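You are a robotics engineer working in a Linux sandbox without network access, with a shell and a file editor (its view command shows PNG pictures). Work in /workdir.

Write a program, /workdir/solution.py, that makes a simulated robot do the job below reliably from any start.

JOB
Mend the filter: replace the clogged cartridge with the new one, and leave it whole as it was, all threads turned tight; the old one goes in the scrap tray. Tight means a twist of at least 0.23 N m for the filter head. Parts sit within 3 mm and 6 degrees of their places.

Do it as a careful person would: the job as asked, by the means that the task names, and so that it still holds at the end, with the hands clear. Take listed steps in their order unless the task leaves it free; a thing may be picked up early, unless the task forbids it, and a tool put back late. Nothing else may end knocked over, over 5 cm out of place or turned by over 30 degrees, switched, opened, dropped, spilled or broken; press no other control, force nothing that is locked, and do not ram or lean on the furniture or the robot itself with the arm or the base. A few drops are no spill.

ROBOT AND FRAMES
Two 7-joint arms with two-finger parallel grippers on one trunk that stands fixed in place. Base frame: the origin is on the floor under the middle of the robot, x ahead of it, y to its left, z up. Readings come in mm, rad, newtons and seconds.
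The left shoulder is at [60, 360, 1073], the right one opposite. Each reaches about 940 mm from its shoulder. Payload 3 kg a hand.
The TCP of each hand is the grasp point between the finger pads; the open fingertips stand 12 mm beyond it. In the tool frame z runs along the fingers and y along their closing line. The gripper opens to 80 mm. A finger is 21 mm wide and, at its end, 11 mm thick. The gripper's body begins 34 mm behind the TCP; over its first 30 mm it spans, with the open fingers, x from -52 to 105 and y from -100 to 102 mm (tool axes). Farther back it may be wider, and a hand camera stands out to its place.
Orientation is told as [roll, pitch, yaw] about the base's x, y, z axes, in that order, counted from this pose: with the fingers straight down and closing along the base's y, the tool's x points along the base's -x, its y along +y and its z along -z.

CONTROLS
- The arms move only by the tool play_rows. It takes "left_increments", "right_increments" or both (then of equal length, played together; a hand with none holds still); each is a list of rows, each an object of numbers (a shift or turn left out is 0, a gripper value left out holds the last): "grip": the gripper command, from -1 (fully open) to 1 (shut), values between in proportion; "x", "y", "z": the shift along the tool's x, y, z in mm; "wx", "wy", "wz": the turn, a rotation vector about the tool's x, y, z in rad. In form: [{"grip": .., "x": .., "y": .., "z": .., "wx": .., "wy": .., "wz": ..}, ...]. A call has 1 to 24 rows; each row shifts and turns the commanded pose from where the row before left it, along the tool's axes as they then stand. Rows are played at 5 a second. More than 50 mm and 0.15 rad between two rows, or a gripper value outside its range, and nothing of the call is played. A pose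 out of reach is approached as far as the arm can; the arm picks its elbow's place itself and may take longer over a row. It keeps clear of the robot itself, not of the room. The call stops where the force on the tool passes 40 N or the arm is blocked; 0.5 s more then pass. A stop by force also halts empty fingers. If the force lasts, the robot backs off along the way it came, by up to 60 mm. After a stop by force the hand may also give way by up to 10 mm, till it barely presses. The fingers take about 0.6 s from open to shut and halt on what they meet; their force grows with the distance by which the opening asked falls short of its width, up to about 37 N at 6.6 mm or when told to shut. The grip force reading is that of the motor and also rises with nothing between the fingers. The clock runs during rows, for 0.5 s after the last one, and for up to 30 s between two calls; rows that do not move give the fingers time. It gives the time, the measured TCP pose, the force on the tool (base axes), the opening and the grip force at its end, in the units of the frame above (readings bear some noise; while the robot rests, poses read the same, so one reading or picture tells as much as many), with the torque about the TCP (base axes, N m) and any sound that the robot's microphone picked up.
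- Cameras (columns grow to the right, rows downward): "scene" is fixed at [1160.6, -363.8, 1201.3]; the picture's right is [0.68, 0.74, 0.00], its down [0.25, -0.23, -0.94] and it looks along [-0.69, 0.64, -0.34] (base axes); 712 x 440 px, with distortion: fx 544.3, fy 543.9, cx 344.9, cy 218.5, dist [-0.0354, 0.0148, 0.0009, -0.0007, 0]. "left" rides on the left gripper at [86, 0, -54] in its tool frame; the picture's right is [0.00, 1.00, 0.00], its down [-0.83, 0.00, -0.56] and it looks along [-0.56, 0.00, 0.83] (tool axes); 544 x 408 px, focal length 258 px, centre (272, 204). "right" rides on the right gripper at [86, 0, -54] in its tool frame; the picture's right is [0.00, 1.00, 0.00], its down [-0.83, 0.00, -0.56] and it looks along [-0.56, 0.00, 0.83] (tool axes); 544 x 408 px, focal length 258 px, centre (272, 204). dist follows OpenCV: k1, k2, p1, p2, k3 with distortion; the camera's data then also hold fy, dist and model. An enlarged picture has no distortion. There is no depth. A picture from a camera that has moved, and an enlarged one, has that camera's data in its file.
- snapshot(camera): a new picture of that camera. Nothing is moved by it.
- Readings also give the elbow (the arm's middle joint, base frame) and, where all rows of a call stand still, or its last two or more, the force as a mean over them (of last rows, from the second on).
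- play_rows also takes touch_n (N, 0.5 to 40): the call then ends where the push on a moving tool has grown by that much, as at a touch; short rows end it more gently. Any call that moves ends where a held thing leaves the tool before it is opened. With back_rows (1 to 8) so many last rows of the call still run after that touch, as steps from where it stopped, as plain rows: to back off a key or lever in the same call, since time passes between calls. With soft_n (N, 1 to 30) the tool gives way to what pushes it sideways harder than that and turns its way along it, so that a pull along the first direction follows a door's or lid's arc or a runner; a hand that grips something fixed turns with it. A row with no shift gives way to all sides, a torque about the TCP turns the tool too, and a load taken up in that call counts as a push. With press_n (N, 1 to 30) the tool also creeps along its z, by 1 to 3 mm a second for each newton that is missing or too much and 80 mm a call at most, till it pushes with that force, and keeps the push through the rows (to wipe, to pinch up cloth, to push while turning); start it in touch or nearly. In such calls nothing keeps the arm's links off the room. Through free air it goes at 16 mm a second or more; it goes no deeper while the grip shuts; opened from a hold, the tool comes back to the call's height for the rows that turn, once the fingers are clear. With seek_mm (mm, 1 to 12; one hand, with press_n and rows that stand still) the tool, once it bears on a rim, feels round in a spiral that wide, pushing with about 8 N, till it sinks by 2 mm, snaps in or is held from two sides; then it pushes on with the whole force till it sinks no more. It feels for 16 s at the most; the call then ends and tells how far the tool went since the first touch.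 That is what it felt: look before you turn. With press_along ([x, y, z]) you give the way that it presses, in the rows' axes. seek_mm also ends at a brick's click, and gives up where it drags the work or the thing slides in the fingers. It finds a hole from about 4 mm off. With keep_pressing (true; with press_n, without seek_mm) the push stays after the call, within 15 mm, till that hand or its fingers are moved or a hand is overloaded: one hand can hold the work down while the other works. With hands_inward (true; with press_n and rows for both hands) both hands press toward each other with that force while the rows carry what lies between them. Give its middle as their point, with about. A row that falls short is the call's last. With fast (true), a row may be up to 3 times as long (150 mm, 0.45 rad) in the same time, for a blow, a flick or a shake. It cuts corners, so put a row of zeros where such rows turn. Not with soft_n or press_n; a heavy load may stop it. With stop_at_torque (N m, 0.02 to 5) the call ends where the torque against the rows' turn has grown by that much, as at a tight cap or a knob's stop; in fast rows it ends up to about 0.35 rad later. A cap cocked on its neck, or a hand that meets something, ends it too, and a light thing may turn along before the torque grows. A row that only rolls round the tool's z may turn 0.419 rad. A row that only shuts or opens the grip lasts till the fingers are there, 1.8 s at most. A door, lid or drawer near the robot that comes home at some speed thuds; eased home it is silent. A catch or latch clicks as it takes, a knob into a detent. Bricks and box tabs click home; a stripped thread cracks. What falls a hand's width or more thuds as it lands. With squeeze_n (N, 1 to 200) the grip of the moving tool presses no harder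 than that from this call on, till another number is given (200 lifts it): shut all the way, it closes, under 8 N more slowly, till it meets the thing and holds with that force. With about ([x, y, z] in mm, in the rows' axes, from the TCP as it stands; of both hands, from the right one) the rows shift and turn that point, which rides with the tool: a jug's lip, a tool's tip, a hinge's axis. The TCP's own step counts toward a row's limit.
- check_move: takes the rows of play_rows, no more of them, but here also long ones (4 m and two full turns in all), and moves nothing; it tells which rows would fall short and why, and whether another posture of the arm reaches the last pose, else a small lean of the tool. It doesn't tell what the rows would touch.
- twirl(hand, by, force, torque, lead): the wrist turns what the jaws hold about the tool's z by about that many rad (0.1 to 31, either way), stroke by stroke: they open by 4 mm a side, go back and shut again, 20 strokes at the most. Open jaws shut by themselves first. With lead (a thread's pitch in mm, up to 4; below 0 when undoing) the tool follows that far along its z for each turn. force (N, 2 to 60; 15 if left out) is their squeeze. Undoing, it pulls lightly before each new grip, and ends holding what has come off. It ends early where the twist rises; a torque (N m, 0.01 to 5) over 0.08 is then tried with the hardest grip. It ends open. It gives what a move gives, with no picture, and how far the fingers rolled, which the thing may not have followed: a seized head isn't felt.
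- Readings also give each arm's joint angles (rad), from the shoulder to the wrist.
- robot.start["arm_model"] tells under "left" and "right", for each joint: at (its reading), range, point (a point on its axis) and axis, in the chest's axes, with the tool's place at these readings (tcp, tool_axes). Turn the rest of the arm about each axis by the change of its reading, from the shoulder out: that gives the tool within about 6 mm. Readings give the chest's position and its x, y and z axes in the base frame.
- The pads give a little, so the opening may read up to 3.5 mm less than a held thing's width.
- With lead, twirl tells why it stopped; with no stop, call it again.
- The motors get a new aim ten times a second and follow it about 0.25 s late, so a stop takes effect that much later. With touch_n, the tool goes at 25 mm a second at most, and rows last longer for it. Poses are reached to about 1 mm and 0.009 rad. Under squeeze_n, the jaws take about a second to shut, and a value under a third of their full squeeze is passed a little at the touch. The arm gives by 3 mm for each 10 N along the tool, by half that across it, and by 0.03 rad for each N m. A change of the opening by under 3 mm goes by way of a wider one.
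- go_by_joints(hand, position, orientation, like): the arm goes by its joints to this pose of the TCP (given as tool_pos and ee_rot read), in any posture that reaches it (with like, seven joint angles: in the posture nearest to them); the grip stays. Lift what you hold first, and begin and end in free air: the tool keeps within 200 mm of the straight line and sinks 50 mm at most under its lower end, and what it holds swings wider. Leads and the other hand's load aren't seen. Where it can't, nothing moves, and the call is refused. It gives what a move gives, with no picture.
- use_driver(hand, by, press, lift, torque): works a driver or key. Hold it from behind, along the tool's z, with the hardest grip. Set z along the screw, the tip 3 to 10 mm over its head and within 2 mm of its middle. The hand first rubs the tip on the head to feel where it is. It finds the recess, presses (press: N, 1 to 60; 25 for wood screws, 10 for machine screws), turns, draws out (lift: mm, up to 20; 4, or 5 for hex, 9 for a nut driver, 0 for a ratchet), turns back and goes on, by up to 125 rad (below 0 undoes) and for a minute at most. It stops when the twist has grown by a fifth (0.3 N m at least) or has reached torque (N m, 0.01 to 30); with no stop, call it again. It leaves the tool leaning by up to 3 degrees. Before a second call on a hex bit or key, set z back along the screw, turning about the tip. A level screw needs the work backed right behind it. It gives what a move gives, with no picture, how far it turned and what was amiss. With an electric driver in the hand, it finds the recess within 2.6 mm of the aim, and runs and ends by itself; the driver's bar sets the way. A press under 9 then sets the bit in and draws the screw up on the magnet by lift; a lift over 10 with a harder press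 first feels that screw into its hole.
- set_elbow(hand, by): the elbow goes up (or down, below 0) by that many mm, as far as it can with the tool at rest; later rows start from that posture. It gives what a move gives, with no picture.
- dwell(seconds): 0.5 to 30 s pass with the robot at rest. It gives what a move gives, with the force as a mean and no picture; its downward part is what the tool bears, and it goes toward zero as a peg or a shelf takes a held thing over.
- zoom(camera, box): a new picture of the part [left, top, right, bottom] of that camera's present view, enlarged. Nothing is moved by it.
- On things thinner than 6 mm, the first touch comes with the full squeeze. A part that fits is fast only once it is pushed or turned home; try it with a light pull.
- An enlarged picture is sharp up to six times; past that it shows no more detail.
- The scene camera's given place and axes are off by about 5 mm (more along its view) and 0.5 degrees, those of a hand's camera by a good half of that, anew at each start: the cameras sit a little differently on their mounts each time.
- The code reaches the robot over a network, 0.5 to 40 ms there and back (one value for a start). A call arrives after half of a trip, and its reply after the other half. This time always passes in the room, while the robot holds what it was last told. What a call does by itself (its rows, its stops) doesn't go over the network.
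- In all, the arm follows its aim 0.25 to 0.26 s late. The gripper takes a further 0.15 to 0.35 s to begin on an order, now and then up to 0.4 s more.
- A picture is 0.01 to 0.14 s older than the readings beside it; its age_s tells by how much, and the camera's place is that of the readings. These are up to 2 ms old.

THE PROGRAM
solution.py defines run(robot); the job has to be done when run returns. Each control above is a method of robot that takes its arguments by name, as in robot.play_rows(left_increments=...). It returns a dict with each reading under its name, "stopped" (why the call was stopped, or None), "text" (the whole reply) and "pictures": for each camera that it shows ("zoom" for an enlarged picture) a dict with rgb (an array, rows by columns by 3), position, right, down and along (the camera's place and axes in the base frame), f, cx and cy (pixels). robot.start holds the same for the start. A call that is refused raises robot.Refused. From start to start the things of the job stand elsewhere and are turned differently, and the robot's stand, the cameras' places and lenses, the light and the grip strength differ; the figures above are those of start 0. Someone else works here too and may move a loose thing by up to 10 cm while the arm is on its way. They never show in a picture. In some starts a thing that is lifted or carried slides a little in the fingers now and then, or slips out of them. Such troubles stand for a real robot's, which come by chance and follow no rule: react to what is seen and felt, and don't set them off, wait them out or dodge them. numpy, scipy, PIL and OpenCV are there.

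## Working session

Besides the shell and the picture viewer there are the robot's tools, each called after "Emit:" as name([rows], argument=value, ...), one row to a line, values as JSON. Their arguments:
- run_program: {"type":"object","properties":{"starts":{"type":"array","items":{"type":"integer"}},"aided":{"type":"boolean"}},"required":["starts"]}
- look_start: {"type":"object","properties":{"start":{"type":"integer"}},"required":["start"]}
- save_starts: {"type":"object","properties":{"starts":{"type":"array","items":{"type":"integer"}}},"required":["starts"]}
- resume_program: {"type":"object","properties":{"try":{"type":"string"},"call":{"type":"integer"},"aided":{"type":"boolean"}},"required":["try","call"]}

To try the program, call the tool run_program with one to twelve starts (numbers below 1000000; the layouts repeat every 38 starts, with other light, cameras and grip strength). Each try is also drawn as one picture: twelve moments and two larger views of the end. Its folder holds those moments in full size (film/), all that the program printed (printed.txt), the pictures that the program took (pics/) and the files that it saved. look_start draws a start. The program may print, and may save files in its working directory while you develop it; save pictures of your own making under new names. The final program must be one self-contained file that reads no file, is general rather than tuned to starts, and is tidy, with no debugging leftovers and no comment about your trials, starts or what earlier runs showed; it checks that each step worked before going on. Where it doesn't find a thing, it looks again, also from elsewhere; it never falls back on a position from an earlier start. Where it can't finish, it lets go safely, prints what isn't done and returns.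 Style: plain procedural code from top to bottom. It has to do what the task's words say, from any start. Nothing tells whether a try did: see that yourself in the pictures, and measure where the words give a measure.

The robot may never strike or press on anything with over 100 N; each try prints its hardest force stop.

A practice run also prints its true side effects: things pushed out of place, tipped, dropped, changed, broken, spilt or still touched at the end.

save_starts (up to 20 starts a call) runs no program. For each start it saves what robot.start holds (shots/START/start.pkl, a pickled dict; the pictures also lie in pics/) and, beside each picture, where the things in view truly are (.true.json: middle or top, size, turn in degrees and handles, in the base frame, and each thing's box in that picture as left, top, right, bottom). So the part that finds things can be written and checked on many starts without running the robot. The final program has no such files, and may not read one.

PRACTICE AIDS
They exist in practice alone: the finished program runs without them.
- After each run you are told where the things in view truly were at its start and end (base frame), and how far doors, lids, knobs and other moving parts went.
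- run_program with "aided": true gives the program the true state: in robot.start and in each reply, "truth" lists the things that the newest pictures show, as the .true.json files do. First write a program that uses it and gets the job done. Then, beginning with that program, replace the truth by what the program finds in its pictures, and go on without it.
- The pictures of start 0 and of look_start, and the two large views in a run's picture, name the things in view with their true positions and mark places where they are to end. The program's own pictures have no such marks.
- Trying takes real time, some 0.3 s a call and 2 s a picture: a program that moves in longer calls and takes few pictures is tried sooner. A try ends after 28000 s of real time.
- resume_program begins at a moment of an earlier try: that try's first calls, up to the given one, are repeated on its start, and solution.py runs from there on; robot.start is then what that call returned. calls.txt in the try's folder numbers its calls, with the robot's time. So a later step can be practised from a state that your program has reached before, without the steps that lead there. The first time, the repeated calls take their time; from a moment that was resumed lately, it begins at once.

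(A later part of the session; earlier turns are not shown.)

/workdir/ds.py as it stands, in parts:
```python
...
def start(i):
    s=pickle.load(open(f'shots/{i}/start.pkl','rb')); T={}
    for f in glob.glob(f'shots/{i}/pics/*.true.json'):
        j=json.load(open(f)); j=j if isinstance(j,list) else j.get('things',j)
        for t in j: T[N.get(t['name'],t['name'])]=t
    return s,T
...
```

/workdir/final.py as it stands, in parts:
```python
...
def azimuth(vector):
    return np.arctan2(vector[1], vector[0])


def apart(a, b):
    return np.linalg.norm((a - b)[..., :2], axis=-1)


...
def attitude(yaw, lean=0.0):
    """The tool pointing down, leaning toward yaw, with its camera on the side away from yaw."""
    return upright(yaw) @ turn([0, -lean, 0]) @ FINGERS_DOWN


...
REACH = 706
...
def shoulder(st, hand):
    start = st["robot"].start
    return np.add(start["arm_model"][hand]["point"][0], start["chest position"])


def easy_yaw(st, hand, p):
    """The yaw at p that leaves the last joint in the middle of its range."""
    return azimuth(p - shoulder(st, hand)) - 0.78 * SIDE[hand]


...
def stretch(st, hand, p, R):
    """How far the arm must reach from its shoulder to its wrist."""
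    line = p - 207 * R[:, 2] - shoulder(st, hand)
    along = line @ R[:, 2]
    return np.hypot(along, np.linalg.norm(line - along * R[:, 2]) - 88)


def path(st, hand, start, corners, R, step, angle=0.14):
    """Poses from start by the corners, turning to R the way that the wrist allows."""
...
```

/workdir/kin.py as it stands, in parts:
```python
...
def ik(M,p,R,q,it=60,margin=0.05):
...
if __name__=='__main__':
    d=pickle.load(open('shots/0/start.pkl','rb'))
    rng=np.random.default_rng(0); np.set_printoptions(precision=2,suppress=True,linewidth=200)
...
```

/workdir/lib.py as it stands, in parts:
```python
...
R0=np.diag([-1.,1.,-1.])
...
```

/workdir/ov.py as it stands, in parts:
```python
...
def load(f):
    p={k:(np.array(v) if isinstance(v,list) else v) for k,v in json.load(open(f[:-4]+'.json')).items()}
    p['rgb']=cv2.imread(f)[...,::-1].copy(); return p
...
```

```bash
cd /workdir && cut -c1-170 runs/019_start23/out.txt | sed -n '8,105p'; cut -c1-170 runs/019_start25/out.txt | sed -n '8,80p'
```

```text
  53.0  survey bare 4210 scene [ 0.4  1.7 -7. ] 
  53.0  shift filter at_the_edge
  58.3   locate #8 filter [671.5 261.1 900.8] err [ 0.5  1.2 -0.2] dyaw -0.8 tilt 0/0 [0.86] 
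  68.3   seize filter l [671.5 261.2 903.6] yaw -1.55 lean 0.00 w 24.0 dz 0.5 
  68.3   route to [633.5 -99.9 903.1] n 28 z [17, 17, 17, 40, 40, 40, 40, 40, 40, 17] 
  71.8   !! shift Trouble('a part slipped out of the fingers')
  71.8  let_go 
  75.7  look_over 
  78.2   locate #11 tray [680.   55.4 792.3] err [-2.   2.4  0.3] dyaw -0.1 tilt 0/0 [0.83] 
  79.9   locate #12 filter [673.5 213.5 900.8] err [ 0.5  0.5 -0.2] dyaw 0.1 tilt 0/0 [0.0, 0.76, 0.76, 0.77, 0.17] 
  82.0   locate #13 new [811.4 108.4 829.8] err [ 0.4  0.4 -0.2] tilt 0/0 [1.0] 
  82.0  shift filter at_the_edge
  86.4   locate #14 filter [674.  213.3 900.8] err [ 1.   0.3 -0.2] dyaw 0.6 tilt 0/0 [0.85] 
  96.0   seize filter l [673.9 213.3 903.4] yaw -1.56 lean 0.00 w 23.9 dz 0.3 
  96.0   route to [ 633.5 -100.   903.1] n 24 z [16, 40, 40, 40, 40, 40, 40, 40] 
  99.2   !! shift Trouble('a part slipped out of the fingers')
  99.2  let_go 
 103.2  look_over 
 105.7   locate #17 tray [679.9  55.3 792.3] err [-2.1  2.3  0.3] dyaw -0.2 tilt 0/0 [0.86] 
 107.4   locate #18 filter [668.6 191.1 900.8] err [ 0.6  1.1 -0.2] dyaw 0.1 tilt 0/0 [0.47, 0.81, 0.81, 0.81, 0.81] 
 109.7   locate #19 new [811.8 108.2 829.8] err [ 0.8  0.2 -0.2] tilt 0/0 [1.0] 
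 109.7  shift filter at_the_edge
 114.0   locate #20 filter [669.5 190.4 900.8] err [ 1.5  0.4 -0.2] dyaw 0.0 tilt 0/0 [0.85] 
 123.2   seize filter l [668.9 190.2 903.5] yaw -1.36 lean 0.00 w 23.8 dz 0.4 
 123.2   route to [ 633.5 -100.1  903.1] n 23 z [16, 40, 40, 40, 40, 40, 40, 17] 
 130.6   slide #23 filter [ 633.1 -101.1  916.6] err [ 0.3 -2.7 -1.4] dyaw 0.7 tilt 2/0 True True [-1.9 -0.4  1.3] [-0.1 -1.7 -0.5] SLID
 133.9   release l [632.9 -98.6 904. ] yaw -1.37 lean 0.03 w 23.8 ['filter [ 632.9 -100.4  900.4]']
 138.2   locate #24 filter [632.6 -95.4 900.8] err [ 0.6  0.5 -0.2] dyaw -0.6 tilt 0/0 [0.81] 
 153.4  calibrate right counter 779.8 mount [-0.   1.5 -4.5] [-0.2 -0.  -0. ] [631.1 -96.5 900.8] err [-0.9 -0.6 -0.2] dyaw -0.4 tilt 0/0 [0.73, 0.73] [4s]
 153.4  clamp filter
 176.7   locate #28 filter [632.1 -96.5 900.8] err [ 0.1 -0.4 -0.2] dyaw 0.2 tilt 0/0 [0.8] 
 184.3   locate #30 filter [632.  -97.5 900.8] err [ 0.  -0.5 -0.2] dyaw 0.9 tilt 0/0 [0.82] 
 196.6  clamp l [629.2 -96.9 824.2] yaw 0.00 lean 1.43 w 55.1 elbows 490 
 196.6  undo_thread 
 321.7  undo_thread r [632.1 -95.8 927.8] yaw 2.78 lean 0.01 w 24.0 turned 58 
 327.9  route to [ 696.9 -191.7  838.1] n 10 z [120, 120, 120, 17] 
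 333.2  slide #32 head [ 695.7 -190.5  851.7] err [ 0.7  0.6 -0.3] dyaw -0.5 tilt 0/1 True True [-0.6 -0.3  1.3] [ 0.1 -0.  -0.2] 
 336.6  release r [ 697.6 -191.8  838.8] yaw 1.77 lean 0.02 w 24.0 ['head [ 697.2 -190.1  836.5]']
 340.8  locate #33 head [ 697.1 -191.5  835.8] err [ 0.1 -0.5 -0.2] dyaw -0.2 tilt 0/0 [0.8] 
 340.8  shift old in_the_tray
 358.3   locate #34 old [632.  -96.9 834.8] err [ 0.   0.1 -0.2] tilt 0/0 [1.0] 
 368.5   seize old r [633.  -96.9 872.8] yaw 0.40 lean 0.00 w 40.8 dz -1.0 
 368.5   route to [680.7  55.8 871.8] n 13 z [89, 89, 36, 36, 36] 
 371.9   !! shift Trouble('a part slipped out of the fingers')
 371.9  let_go 
 375.4  look_over 
 377.1   locate #37 head [ 695.2 -191.3  835.8] err [-1.8 -0.3 -0.2] dyaw 1.0 tilt 0/0 [0.93] 
 383.4   locate #38 tray [680.   55.2 792.3] err [-2.   2.2  0.3] dyaw -0.1 tilt 0/0 [0.74] 
 385.2   locate #39 new [811.6 108.4 829.8] err [ 0.6  0.4 -0.2] tilt 0/0 [1.0] 
 391.9   locate #40 bowl [629.6 -97.  818.8] err [-1.4  0.  -0.2] tilt 0/0 [0.51] 
 393.2   locate #41 old [633.  -98.1 829.8] err [ 1.  -1.1 -5.2] tilt 0/0 <<<< [0.74] 
 393.2  shift old in_the_tray
 399.1   locate #42 old [631.6 -97.5 834.8] err [-0.4 -0.5 -0.2] tilt 0/0 [1.0] 
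 409.8   seize old r [631.8 -96.8 873.3] yaw 0.40 lean 0.00 w 40.7 dz -0.5 
 409.8   route to [680.4  55.4 872.3] n 13 z [88, 88, 36, 36, 36] 
 416.5   slide #45 old [680.4  54.4 869.2] err [-0.6 -0.6  0.2] tilt 0/0 True True [-0.2  0.4  0.1] [-0.2  2.3 -0.1] 
 416.5   locate #45 tray [679.6  50.2 792.3] err [-2.4 -2.8  0.3] dyaw -0.2 tilt 0/0 [0.53, 0.39, 0.39, 0.39, 0.39] 
 422.7   release r [680.9  51.8 872.4] yaw 0.57 lean 0.00 w 40.7 ['old [680.6  51.6 833.9]']
 427.1   locate #46 old [681.2  51.4 833.8] err [ 0.2 -0.6 -0.2] tilt 0/0 [1.0] 
 427.1  shift new in_the_bowl
 438.1   locate #47 new [811.6 108.2 829.8] err [ 0.6  0.2 -0.2] tilt 0/0 [1.0] 
 450.0   seize new l [812.1 108.4 869. ] yaw -0.39 lean 0.25 w 41.1 dz 0.2 
 450.0   route to [629.9 -97.1 874. ] n 23 z [11, 11, 11, 11, 11, 11, 87, 87] 
 458.1   slide #50 new [627.1 -97.2 918.2] err [-0.9 -1.2 -3.8] tilt 3/0 <<<< True True [ 1.7 -1.   3.3] [-0.2 -2.7  0.3] SLID
 458.1   locate #50 bowl [629.9 -95.3 818.8] err [-1.1  1.7 -0.2] tilt 0/0 [0.46] 
 474.6   release l [636.6 -96.8 875.4] yaw -0.39 lean 0.20 w 40.9 ['new [632.9 -96.5 832.6]']
 478.7   locate #51 new [632.9 -94.5 834.8] err [ 0.9  0.5 -0.2] tilt 0/0 [1.0] 
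 478.7   locate #51 bowl [631.6 -93.8 818.8] err [-0.4  1.2 -0.2] tilt 0/0 [0.53] 
 478.7  shift head on_the_bowl
 491.0   locate #52 head [ 745.7 -206.5  835.8] err [ 0.7 -0.5 -0.2] dyaw -0.6 tilt 0/0 [0.0, 0.87, 0.87, 0.87, 0.45, 0.14, 0.14, 0.1, 0.06] 
 498.8   locate #54 head [ 744.8 -206.6  835.8] err [-0.2 -0.5 -0.2] dyaw -0.5 tilt 0/0 [0.82] 
 511.5   seize head r [ 745.  -207.   838.2] yaw 1.73 lean 0.00 w 24.0 dz 0.1 
 511.5   route to [631.7 -94.2 911.1] n 21 z [-56, -56, -56, -56, -56, 46, 46] 
 516.6   !! shift Trouble('a part slipped out of the fingers')
 516.6  let_go 
 521.1  look_over 
 524.2   locate #57 head [ 711.2 -141.7  835.8] err [-1.8 -0.7 -0.2] dyaw 1.2 tilt 0/0 [0.0, 0.96, 0.96, 0.96, 0.33, 0.13, 0.19, 0.2, 0.12] 
 531.7   locate #58 tray [679.9  55.5 792.3] err [-2.1  2.5  0.3] dyaw -0.1 tilt 0/0 [0.76] 
 538.1   locate #59 new [631.3 -95.2 834.8] err [-0.7 -0.2 -0.2] tilt 0/0 [1.0] 
 539.3   locate #60 bowl [631.5 -95.4 818.8] err [-0.5 -0.4 -0.2] tilt 0/0 [0.41, 0.42] 
 545.7   locate #61 old [681.7  52.3 833.8] err [ 0.7  0.3 -0.2] tilt 0/0 [1.0] 
 545.7  shift head on_the_bowl
 556.0   locate #62 head [ 713.  -141.7  835.8] err [-0.  -0.7 -0.2] dyaw -0.0 tilt 0/0 [0.82] 
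 565.2   seize head r [ 713.4 -142.4  838. ] yaw 1.80 lean 0.01 w 23.9 dz -0.1 
 565.2   route to [631.7 -96.1 911.1] n 14 z [-56, -56, -56, 46, 46] 
 571.5   slide #65 head [630.9 -96.1 955.2] err [-2.  -1.1  2.2] dyaw 0.4 tilt 0/5 True True [0.5 0.  1.4] [ 0.  -0.1  0.4] 
 571.5   locate #65 bowl [632.5 -96.1 818.8] err [ 0.5 -1.1 -0.2] tilt 0/0 [0.28, 0.28] 
 577.4   release r [632.5 -97.  920.5] yaw 1.80 lean 0.01 w 23.8 ['head [632.3 -96.2 918.2]']
 581.5   locate #66 head [632.9 -96.1 909.4] err [-0.1 -1.1  0.4] dyaw 0.8 tilt 0/0 [0.82] 
 581.5  clamp head
 596.6   locate #67 head [633.2 -96.2 909.8] err [ 0.2 -1.1  0.8] dyaw 0.9 tilt 0/0 [0.82] 
 608.9   locate #69 head [633.4 -97.5 909.7] err [ 0.4 -1.4  0.7] dyaw 0.4 tilt 0/0 [0.82] 
 621.3  clamp l [630.6 -96.2 823.5] yaw -0.00 lean 1.43 w 55.2 elbows 492 
 621.3  tighten_thread turned 2.7 z 908.5
 638.2   seek r [634.4 -96.  910.8] yaw 1.82 lean 0.01 w 23.8 turned 2.5
 783.0   STOP stopped in row 9 (right hand): the torque grew by the amount asked; the commanded pose is now the measured one
 783.0   twist -1.60 True T -0.11 turned 22.7 z 901.3 
 798.7   nip_up True T 0.42 turned 6.0 
  53.2  survey bare 3960 scene [ 1.5  1.1 -2.1] 
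  53.2  shift filter at_the_edge
  58.4   locate #8 filter [819.  209.3 900.8] err [-0.   1.3 -0.2] dyaw -0.0 tilt 0/0 [0.84] 
  70.2   seize filter l [819.1 209.2 905.1] yaw -0.91 lean 0.01 w 24.2 dz 2.0 
  70.2   route to [680.9 -70.1 903.1] n 24 z [17, 17, 17, 40, 40, 40, 40, 40] 
  74.4   !! shift Trouble('a part slipped out of the fingers')
  74.4  let_go 
  78.8  look_over 
  80.5   locate #11 tray [763.   -7.1 792.3] err [-3.   0.9  0.3] dyaw 0.4 tilt 0/0 [1.0] 
  82.2   locate #12 filter [784.3 119.3 900.8] err [-0.7  1.3 -0.2] dyaw 1.4 tilt 0/0 [0.0, 0.77, 0.77, 0.77, 0.12] 
  84.1   locate #13 new [718.9 121.3 829.8] err [-0.1  0.3 -0.2] tilt 0/0 [1.0] 
  84.1  shift filter at_the_edge
  87.3   locate #14 filter [784.3 119.2 900.8] err [-0.6  1.2 -0.2] dyaw 0.6 tilt 0/0 [0.79] 
 100.2   seize filter l [783.9 119.3 903.2] yaw -0.90 lean 0.00 w 24.3 dz 0.1 
 100.2   route to [680.6 -69.7 903.1] n 17 z [16, 40, 40, 40, 40, 40] 
 105.5   slide #17 filter [680.  -68.3 941. ] err [-0.9  0.2 -0.9] dyaw 0.8 tilt 1/0 True True [-0.4 -0.3  0.6] [ 0.2 -1.2 -0.1] SLID
 113.8   release l [679.4 -68.  904. ] yaw -0.90 lean 0.02 w 23.8 ['filter [679.6 -68.8 901.1]']
 118.0   locate #18 filter [679.  -66.2 900.8] err [-0.   0.8 -0.2] dyaw 0.6 tilt 0/0 [0.84] 
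 133.5  calibrate right counter 779.8 mount [ 4.4 -0.9 -4.1] [0.  0.2 0. ] [679.3 -67.  900.8] err [ 0.3  0.  -0.2] dyaw 0.6 tilt 0/0 [0.71, 0.71] [3s]
 133.5  clamp filter
 155.9   locate #22 filter [678.8 -68.  900.8] err [-0.2 -1.  -0.2] dyaw 0.7 tilt 0/0 [0.76] 
 170.6   locate #24 filter [678.9 -68.9 900.8] err [-0.1 -0.9 -0.2] dyaw 0.8 tilt 0/0 [0.71] 
 181.6  clamp l [676.2 -68.  823.3] yaw -0.00 lean 1.43 w 55.0 elbows 484 
 181.6  undo_thread 
 318.0  undo_thread r [677.7 -67.4 929.5] yaw 2.80 lean 0.00 w 24.2 turned 32 
 324.3  route to [ 743.9 -160.   838.1] n 10 z [119, 119, 92, 17] 
 329.6  slide #26 head [ 744.1 -160.4  852.6] err [2.1 0.6 1.6] dyaw -0.1 tilt 0/6 True True [ 0.  -0.4  0.7] [-0.1  1.3  0.6] 
 334.9  release r [ 744.  -160.   842.5] yaw 2.25 lean 0.00 w 24.2 ['head [ 743.9 -159.9  840.2]']
 339.2  locate #27 head [ 741.2 -164.   835.8] err [ 0.2 -1.  -0.2] dyaw 0.1 tilt 0/0 [0.84] 
 339.2  shift old in_the_tray
 357.1   locate #28 old [678.6 -69.1 834.8] err [-1.4 -0.1 -0.2] tilt 0/0 [1.0] 
 369.4   seize old r [678.9 -69.2 873.3] yaw 0.39 lean 0.25 w 41.4 dz -0.5 
 369.4   route to [763.2  -7.  872.3] n 9 z [89, 89, 36] 
 374.8   slide #31 old [765.1  -7.8 869.6] err [-0.9 -0.8 -0.4] tilt 0/0 False True [ 1.1 -0.  -1. ] [ 0.4  2.6 -0.3] 
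 374.8   locate #31 tray [763.3  -9.4 792.3] err [-2.7 -1.4  0.3] dyaw -0.1 tilt 0/0 [0.72] 
 381.8   release r [763.4 -10.3 872.2] yaw 0.50 lean 0.25 w 41.4 ['old [763.3 -10.2 833.7]']
 385.6   locate #32 old [763.5  -9.9 833.8] err [-0.5  0.1 -0.2] tilt 0/0 [1.0] 
 385.6  shift new in_the_bowl
 396.9   locate #33 new [719.5 121.5 829.8] err [ 0.5  0.5 -0.2] tilt 0/0 [1.0] 
 396.9   NOTICED old [763.5  -9.9 833.8] -> [759.6 -45.2 804.5] err [ -4.4 -35.2 -29.5] tilt 91/0 <<<<
 403.9   locate #35 new [719.4 121.3 829.8] err [ 0.4  0.3 -0.2] tilt 0/0 [1.0] 
 414.6   seize new l [717.9 121.6 868.5] yaw -0.40 lean 0.01 w 40.9 dz -0.3 
 414.6   route to [677.4 -67.5 873.5] n 15 z [11, 35, 35, 87, 87] 
 420.1   slide #38 new [678.1 -67.6 923.9] err [ 0.1  0.4 -0.1] tilt 0/0 True True [ 0.1 -0.2  0.2] [ 0.   0.9 -0.1] 
 420.1   locate #38 bowl [677.9 -68.8 818.8] err [-2.1  1.2 -0.2] tilt 0/0 [0.48] 
 432.4   release l [676.2 -68.1 873.4] yaw -0.40 lean 0.01 w 40.8 ['new [677.7 -68.4 834.7]']
 436.4   locate #39 new [678.  -68.1 834.8] err [-0.   0.9 -0.2] tilt 0/0 [1.0] 
 436.4   locate #39 bowl [676.7 -67.6 818.8] err [-2.3  1.4 -0.2] tilt 0/0 [0.54] 
 436.4  shift old in_the_tray
 436.4   choose_way old NONE 
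 436.4   choose_way old NONE 
 436.4   !! shift Trouble('there is no way to take the clogged cartridge')
 436.4  let_go 
 439.8  look_over 
 446.6   locate #40 head [ 741.1 -163.1  835.8] err [ 0.1 -0.1 -0.2] dyaw 0.1 tilt 0/0 [0.78] 
 448.5   locate #41 tray [763.7  -9.7 792.3] err [-2.3 -1.7  0.3] dyaw 0.3 tilt 0/0 [0.86] 
 450.2   locate #42 new [677.6 -68.7 834.8] err [-0.4  0.3 -0.2] tilt 0/0 [1.0] 
 451.6   locate #43 bowl [677.8 -68.9 818.8] err [-1.2  0.1 -0.2] tilt 0/0 [0.4, 0.42] 
 453.5   locate #44 old [764.1  -9.8 833.8] err [ 0.1  0.2 -0.2] tilt 0/0 [0.12, 1.0, 0.55, 0.55, 0.54, 0.54] 
 453.5  shift head on_the_bowl
 461.7   locate #45 head [ 741.2 -164.   835.8] err [ 0.2 -1.  -0.2] dyaw 0.1 tilt 0/0 [0.86] 
 471.0   seize head r [ 740.6 -163.5  838.3] yaw 2.25 lean 0.00 w 24.2 dz 0.2 
 471.0   route to [677.3 -68.3 911.1] n 17 z [-55, -55, -55, -55, 46, 46] 
 477.9   slide #48 head [677.5 -70.  957.5] err [0.5 0.  0.5] dyaw 0.6 tilt 0/0 True True [-0.2 -0.3  0.1] [-0.3  0.  -0.2] 
 477.9   locate #48 bowl [678.2 -70.3 818.8] err [-0.8 -1.3 -0.2] tilt 0/0 [0.33, 0.31] 
 486.0   release r [676.6 -69.1 911. ] yaw 2.28 lean 0.01 w 24.2 ['head [677.1 -69.7 908.7]']
 490.6   locate #49 head [677.1 -70.9 910.4] err [-0.1 -0.7  1.4] dyaw 0.7 tilt 1/0 [0.82] 
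 490.6  clamp head
 508.8   locate #50 head [676.9 -71.  910. ] err [-0.3 -0.9  1. ] dyaw 0.8 tilt 0/0 [0.75] 
 520.3   locate #52 head [676.8 -71.8 908.2] err [-0.2 -0.8 -0.8] dyaw 0.2 tilt 0/0 [0.74] 
 531.5  clamp l [673.9 -71.1 824.3] yaw -0.01 lean 1.44 w 55.0 elbows 484 
 531.5  tighten_thread turned 1.8 z 908.6
 548.4   seek r [679.6 -72.  910.9] yaw 2.29 lean 0.00 w 23.8 turned 2.5
```

```bash
cd /workdir && cat lp.py; python3 lp.py 2 700 019_start25:33,34,30,38
```

```text
import pickle,sys,cv2,numpy as np
# lp.py cols width run:n,n,n ...
cols,w=int(sys.argv[1]),int(sys.argv[2]); ims=[]
for a in sys.argv[3:]:
    d,ns=a.split(':'); L=pickle.load(open(f'runs/{d}/log.pkl','rb'))
    for n in ns.split(','):
        im=cv2.resize(L[int(n)]['pic']['rgb'],(w,w*3//4),interpolation=cv2.INTER_AREA)[:,:,::-1].copy(); cv2.putText(im,f'{d} #{n}',(3,14),0,.45,(0,0,255),1); ims.append(im)
while len(ims)%cols: ims.append(ims[0]*0)
cv2.imwrite('v/a.png',np.vstack([np.hstack(ims[i:i+cols]) for i in range(0,len(ims),cols)]))
```

View /workdir/v/a.png

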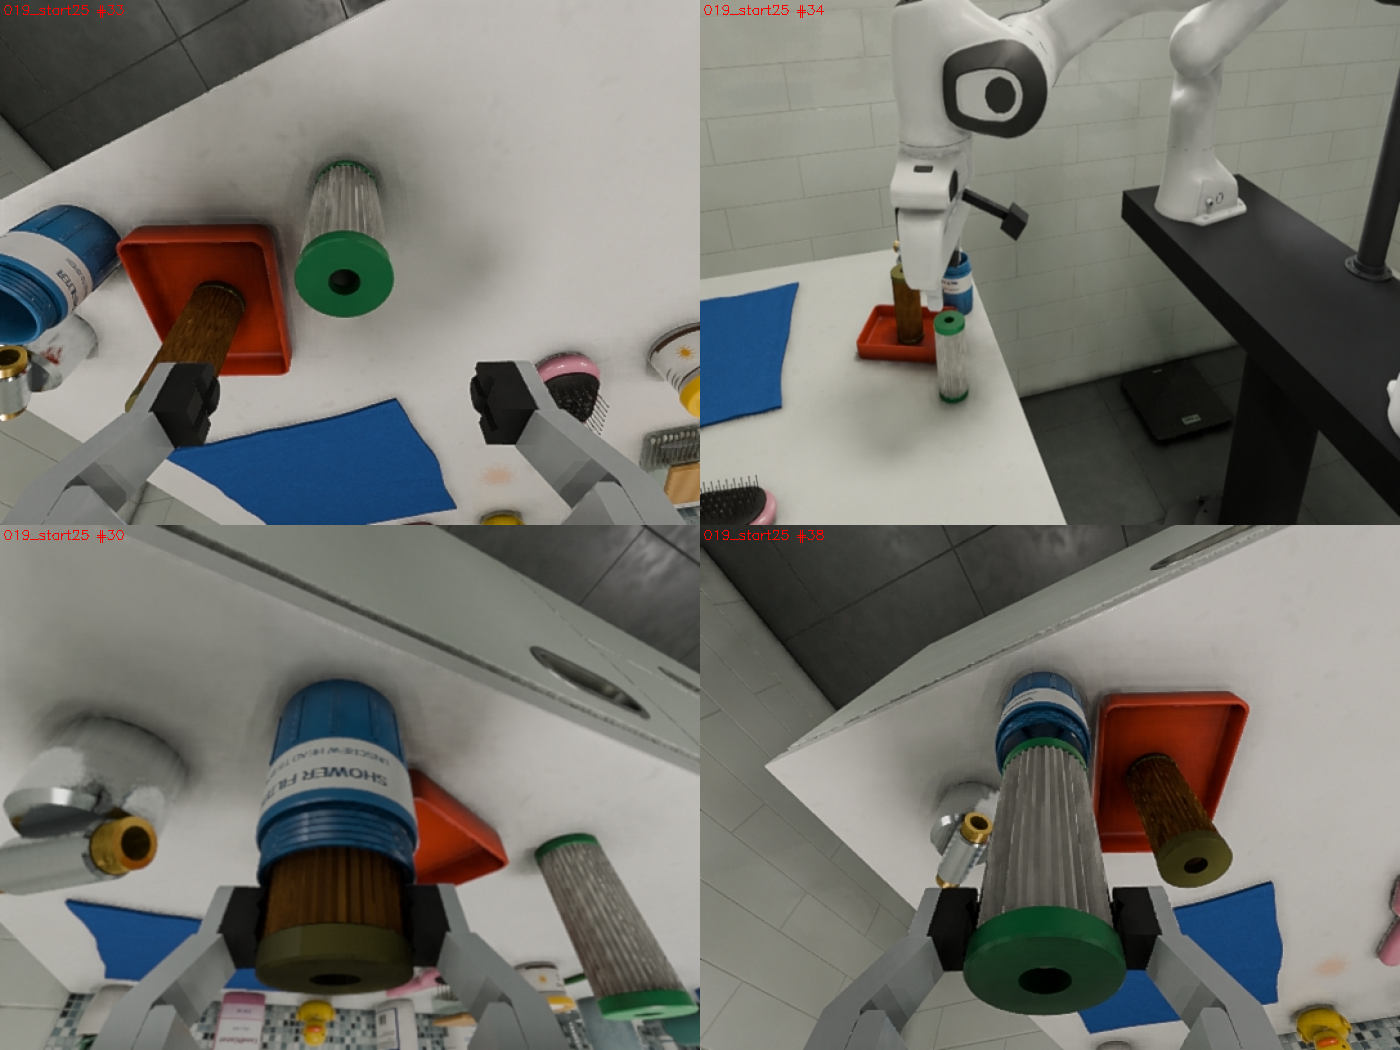

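```bash
cd /workdir && cat > t_lean.py <<'E'
from kin import *
import final as F
d=pickle.load(open('shots/0/start.pkl','rb'))
np.set_printoptions(precision=2,suppress=True,linewidth=200)
M=d['arm_model']['right']; lo,hi=np.array(M['range']).T
class Rb: start=d
st=dict(robot=Rb)
sh=np.array([60,-360,1073.])
for lean,z in ((1.13,810),(1.37,845),(0.79,840),(-0.79,840)):
  print('lean',lean,' columns: heading - azimuth from -180 step 22.5; entries: margin q5/q6/q7 or ---; * = stretch<REACH')
  for x,y in ((560,-200),(560,0),(650,100),(700,-100),(800,-200),(800,0),(880,-100)):
    p=np.array([x,y,z],float); az=F.azimuth(p-sh); row=[]
    for k in range(-5,11):
        yaw=az+k*np.pi/8; R=F.attitude(yaw,lean)
        p0=np.array([550,-200,950.]); R0=F.attitude(F.easy_yaw(st,'right',p0))
        q=ik(M,p0,R0,[0.3,0.2,0,2.2,0,0.8,-0.8])
        for a,A in F.path(st,'right',(p0,R0),[p+[0,0,60],p],R,25,0.1)[1:]:
            q2=ik(M,a,A,q,25,0.02)
            if q2 is None or abs(q2-q).max()>0.6: q=None; break
            q=q2
        row.append(('  --- ' if q is None else f"{np.minimum(q-lo,hi-q)[4:].min():4.1f}{'*' if 1 else ''} ").replace('*','' )+('*' if F.stretch(st,'right',p+[0,0,60],R)<F.REACH else ' '))
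    print(f"{x} {y:5d} d{F.apart(p,sh):4.0f}",''.join(f"{r:>8}" for r in row))
print(' '*15+''.join(f"{k*22.5:8.0f}" for k in range(-5,11)))
E
time python3 t_lean.py
```

```text
lean 1.13  columns: heading - azimuth from -180 step 22.5; entries: margin q5/q6/q7 or ---; * = stretch<REACH
560  -200 d 525    0.0 *   0.4 *   --- *   --- *   --- *   --- *   0.3 *   0.8 *   0.9 *   1.0 *   1.0 *   1.0 *   0.8 *   0.6 *   0.4 *   0.0 *
560     0 d 616    0.0 *   0.1 *   0.7 *   0.0 *   --- *   --- *   0.4 *   0.9 *   1.1 *   1.2 *   1.2 *   1.1 *   ---     ---     ---     --- *
650   100 d 748    ---     0.2 *   0.5 *   0.7 *   0.0 *   --- *   0.1 *   0.9 *   1.4 *   1.6 *   ---     ---     ---     ---     ---     ---  
700  -100 d 691    ---     0.3 *   0.7 *   0.7 *   --- *   --- *   0.4 *   1.0 *   1.3 *   1.4 *   ---     ---     ---     ---     ---     ---  
800  -200 d 757    ---     0.3 *   0.6 *   0.8 *   0.0 *   --- *   --- *   1.1 *   1.5 *   1.6 *   ---     ---     ---     ---     ---     ---  
800     0 d 823    ---     ---     0.5 *   0.8 *   0.3 *   --- *   0.3 *   1.0 *   1.6 *   ---     ---     ---     ---     ---     ---     ---  
880  -100 d 860    ---     ---     ---     0.7 *   0.5 *   0.1 *   0.5 *   1.1 *   ---     ---     ---     ---     ---     ---     ---     ---  
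lean 1.37  columns: heading - azimuth from -180 step 22.5; entries: margin q5/q6/q7 or ---; * = stretch<REACH
560  -200 d 525    0.0 *   0.4 *   0.4 *   --- *   --- *   --- *   0.3 *   0.7 *   0.9 *   1.0 *   1.0 *   1.0 *   0.8 *   0.6     0.3 *   0.0 *
560     0 d 616    0.0 *   0.2 *   0.4 *   --- *   --- *   --- *   0.4 *   0.8 *   1.0 *   1.2 *   1.3 *   ---     ---     ---     ---     ---  
650   100 d 748    ---     0.2 *   0.3 *   --- *   --- *   --- *   0.5 *   1.0 *   1.3 *   1.6 *   ---     ---     ---     ---     ---     ---  
700  -100 d 691    ---     0.3 *   0.4 *   --- *   --- *   --- *   0.4 *   0.9 *   1.2 *   1.4 *   ---     ---     ---     ---     ---     ---  
800  -200 d 757    ---     0.2     0.3 *   --- *   --- *   --- *   0.5 *   1.1 *   1.3 *   ---     ---     ---     ---     ---     ---     ---  
800     0 d 823    ---     ---     0.3 *   0.3 *   0.0 *   --- *   0.2 *   1.2 *   1.6 *   ---     ---     ---     ---     ---     ---     ---  
880  -100 d 860    ---     ---     ---     0.3 *   --- *   --- *   0.6 *   1.2 *   ---     ---     ---     ---     ---     ---     ---     ---  
lean 0.79  columns: heading - azimuth from -180 step 22.5; entries: margin q5/q6/q7 or ---; * = stretch<REACH
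560  -200 d 525    0.0 *   0.0 *   0.4 *   0.4 *   --- *   0.0 *   0.5 *   1.1 *   1.2 *   1.2 *   1.1 *   1.0 *   0.8 *   0.6 *   0.4 *   0.0 *
560     0 d 616    0.0 *   0.0 *   0.1 *   0.5 *   0.1 *   --- *   0.0 *   0.9 *   1.2 *   1.4 *   1.3 *   1.1 *   0.9 *   0.6 *   0.3 *   0.0 *
650   100 d 748    ---     0.2 *   0.4 *   0.8 *   0.4 *   0.3 *   0.4 *   0.8 *   1.3 *   1.7 *   ---     ---     ---     ---     ---     ---  
700  -100 d 691    0.0 *   0.2 *   0.5 *   0.7 *   0.3 *   0.1 *   0.3 *   0.9 *   1.3 *   1.5 *   1.4 *   ---     ---     ---     ---     ---  
800  -200 d 757    ---     0.3 *   0.6 *   0.8 *   0.4 *   0.3 *   0.5 *   0.9 *   1.4 *   1.6 *   ---     ---     ---     ---     ---     ---  
800     0 d 823    ---     ---     0.6 *   0.9 *   0.6 *   0.5 *   0.6 *   1.0 *   1.5 *   ---     ---     ---     ---     ---     ---     ---  
880  -100 d 860    ---     ---     ---     1.0 *   0.7 *   0.6 *   0.8 *   1.2 *   ---     ---     ---     ---     ---     ---     ---     ---  
lean -0.79  columns: heading - azimuth from -180 step 22.5; entries: margin q5/q6/q7 or ---; * = stretch<REACH
560  -200 d 525    1.4 *   1.4 *   1.5 *   1.7 *   1.6 *   1.5 *   1.6 *   1.7 *   1.8 *   1.6 *   1.3 *   1.1 *   0.5 *   0.0 *   0.0 *   1.1 *
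560     0 d 616    1.2 *   1.3 *   1.4 *   1.5 *   1.3 *   1.2 *   1.3 *   1.5 *   1.7 *   1.7 *   1.4 *   1.1 *   0.7 *   0.1 *   0.0 *   1.1 *
650   100 d 748    0.9 *   1.0 *   ---     ---     ---     ---     ---     ---     ---     1.8 *   1.5 *   1.1 *   0.8 *   0.5 *   0.5 *   0.9 *
700  -100 d 691    1.1 *   1.2 *   1.3 *   ---     ---     ---     ---     ---     1.6 *   1.7 *   1.4 *   1.0 *   0.7 *   0.3 *   0.0 *   1.0 *
800  -200 d 757    0.9 *   --- *   ---     ---     ---     ---     ---     ---     ---     1.8 *   1.4 *   1.0 *   0.6 *   0.2 *   0.5 *   0.9 *
800     0 d 823    --- *   ---     ---     ---     ---     ---     ---     ---     ---     ---     1.6 *   1.2 *   0.8 *   0.5 *   0.4 *   0.6 *
880  -100 d 860    ---     ---     ---     ---     ---     ---     ---     ---     ---     ---     ---     1.2 *   0.8 *   0.7 *   0.2 *   --- *
                   -112     -90     -68     -45     -22       0      22      45      68      90     112     135     158     180     202     225
real	0m17.064s
user	0m16.960s
sys	0m0.156s
```

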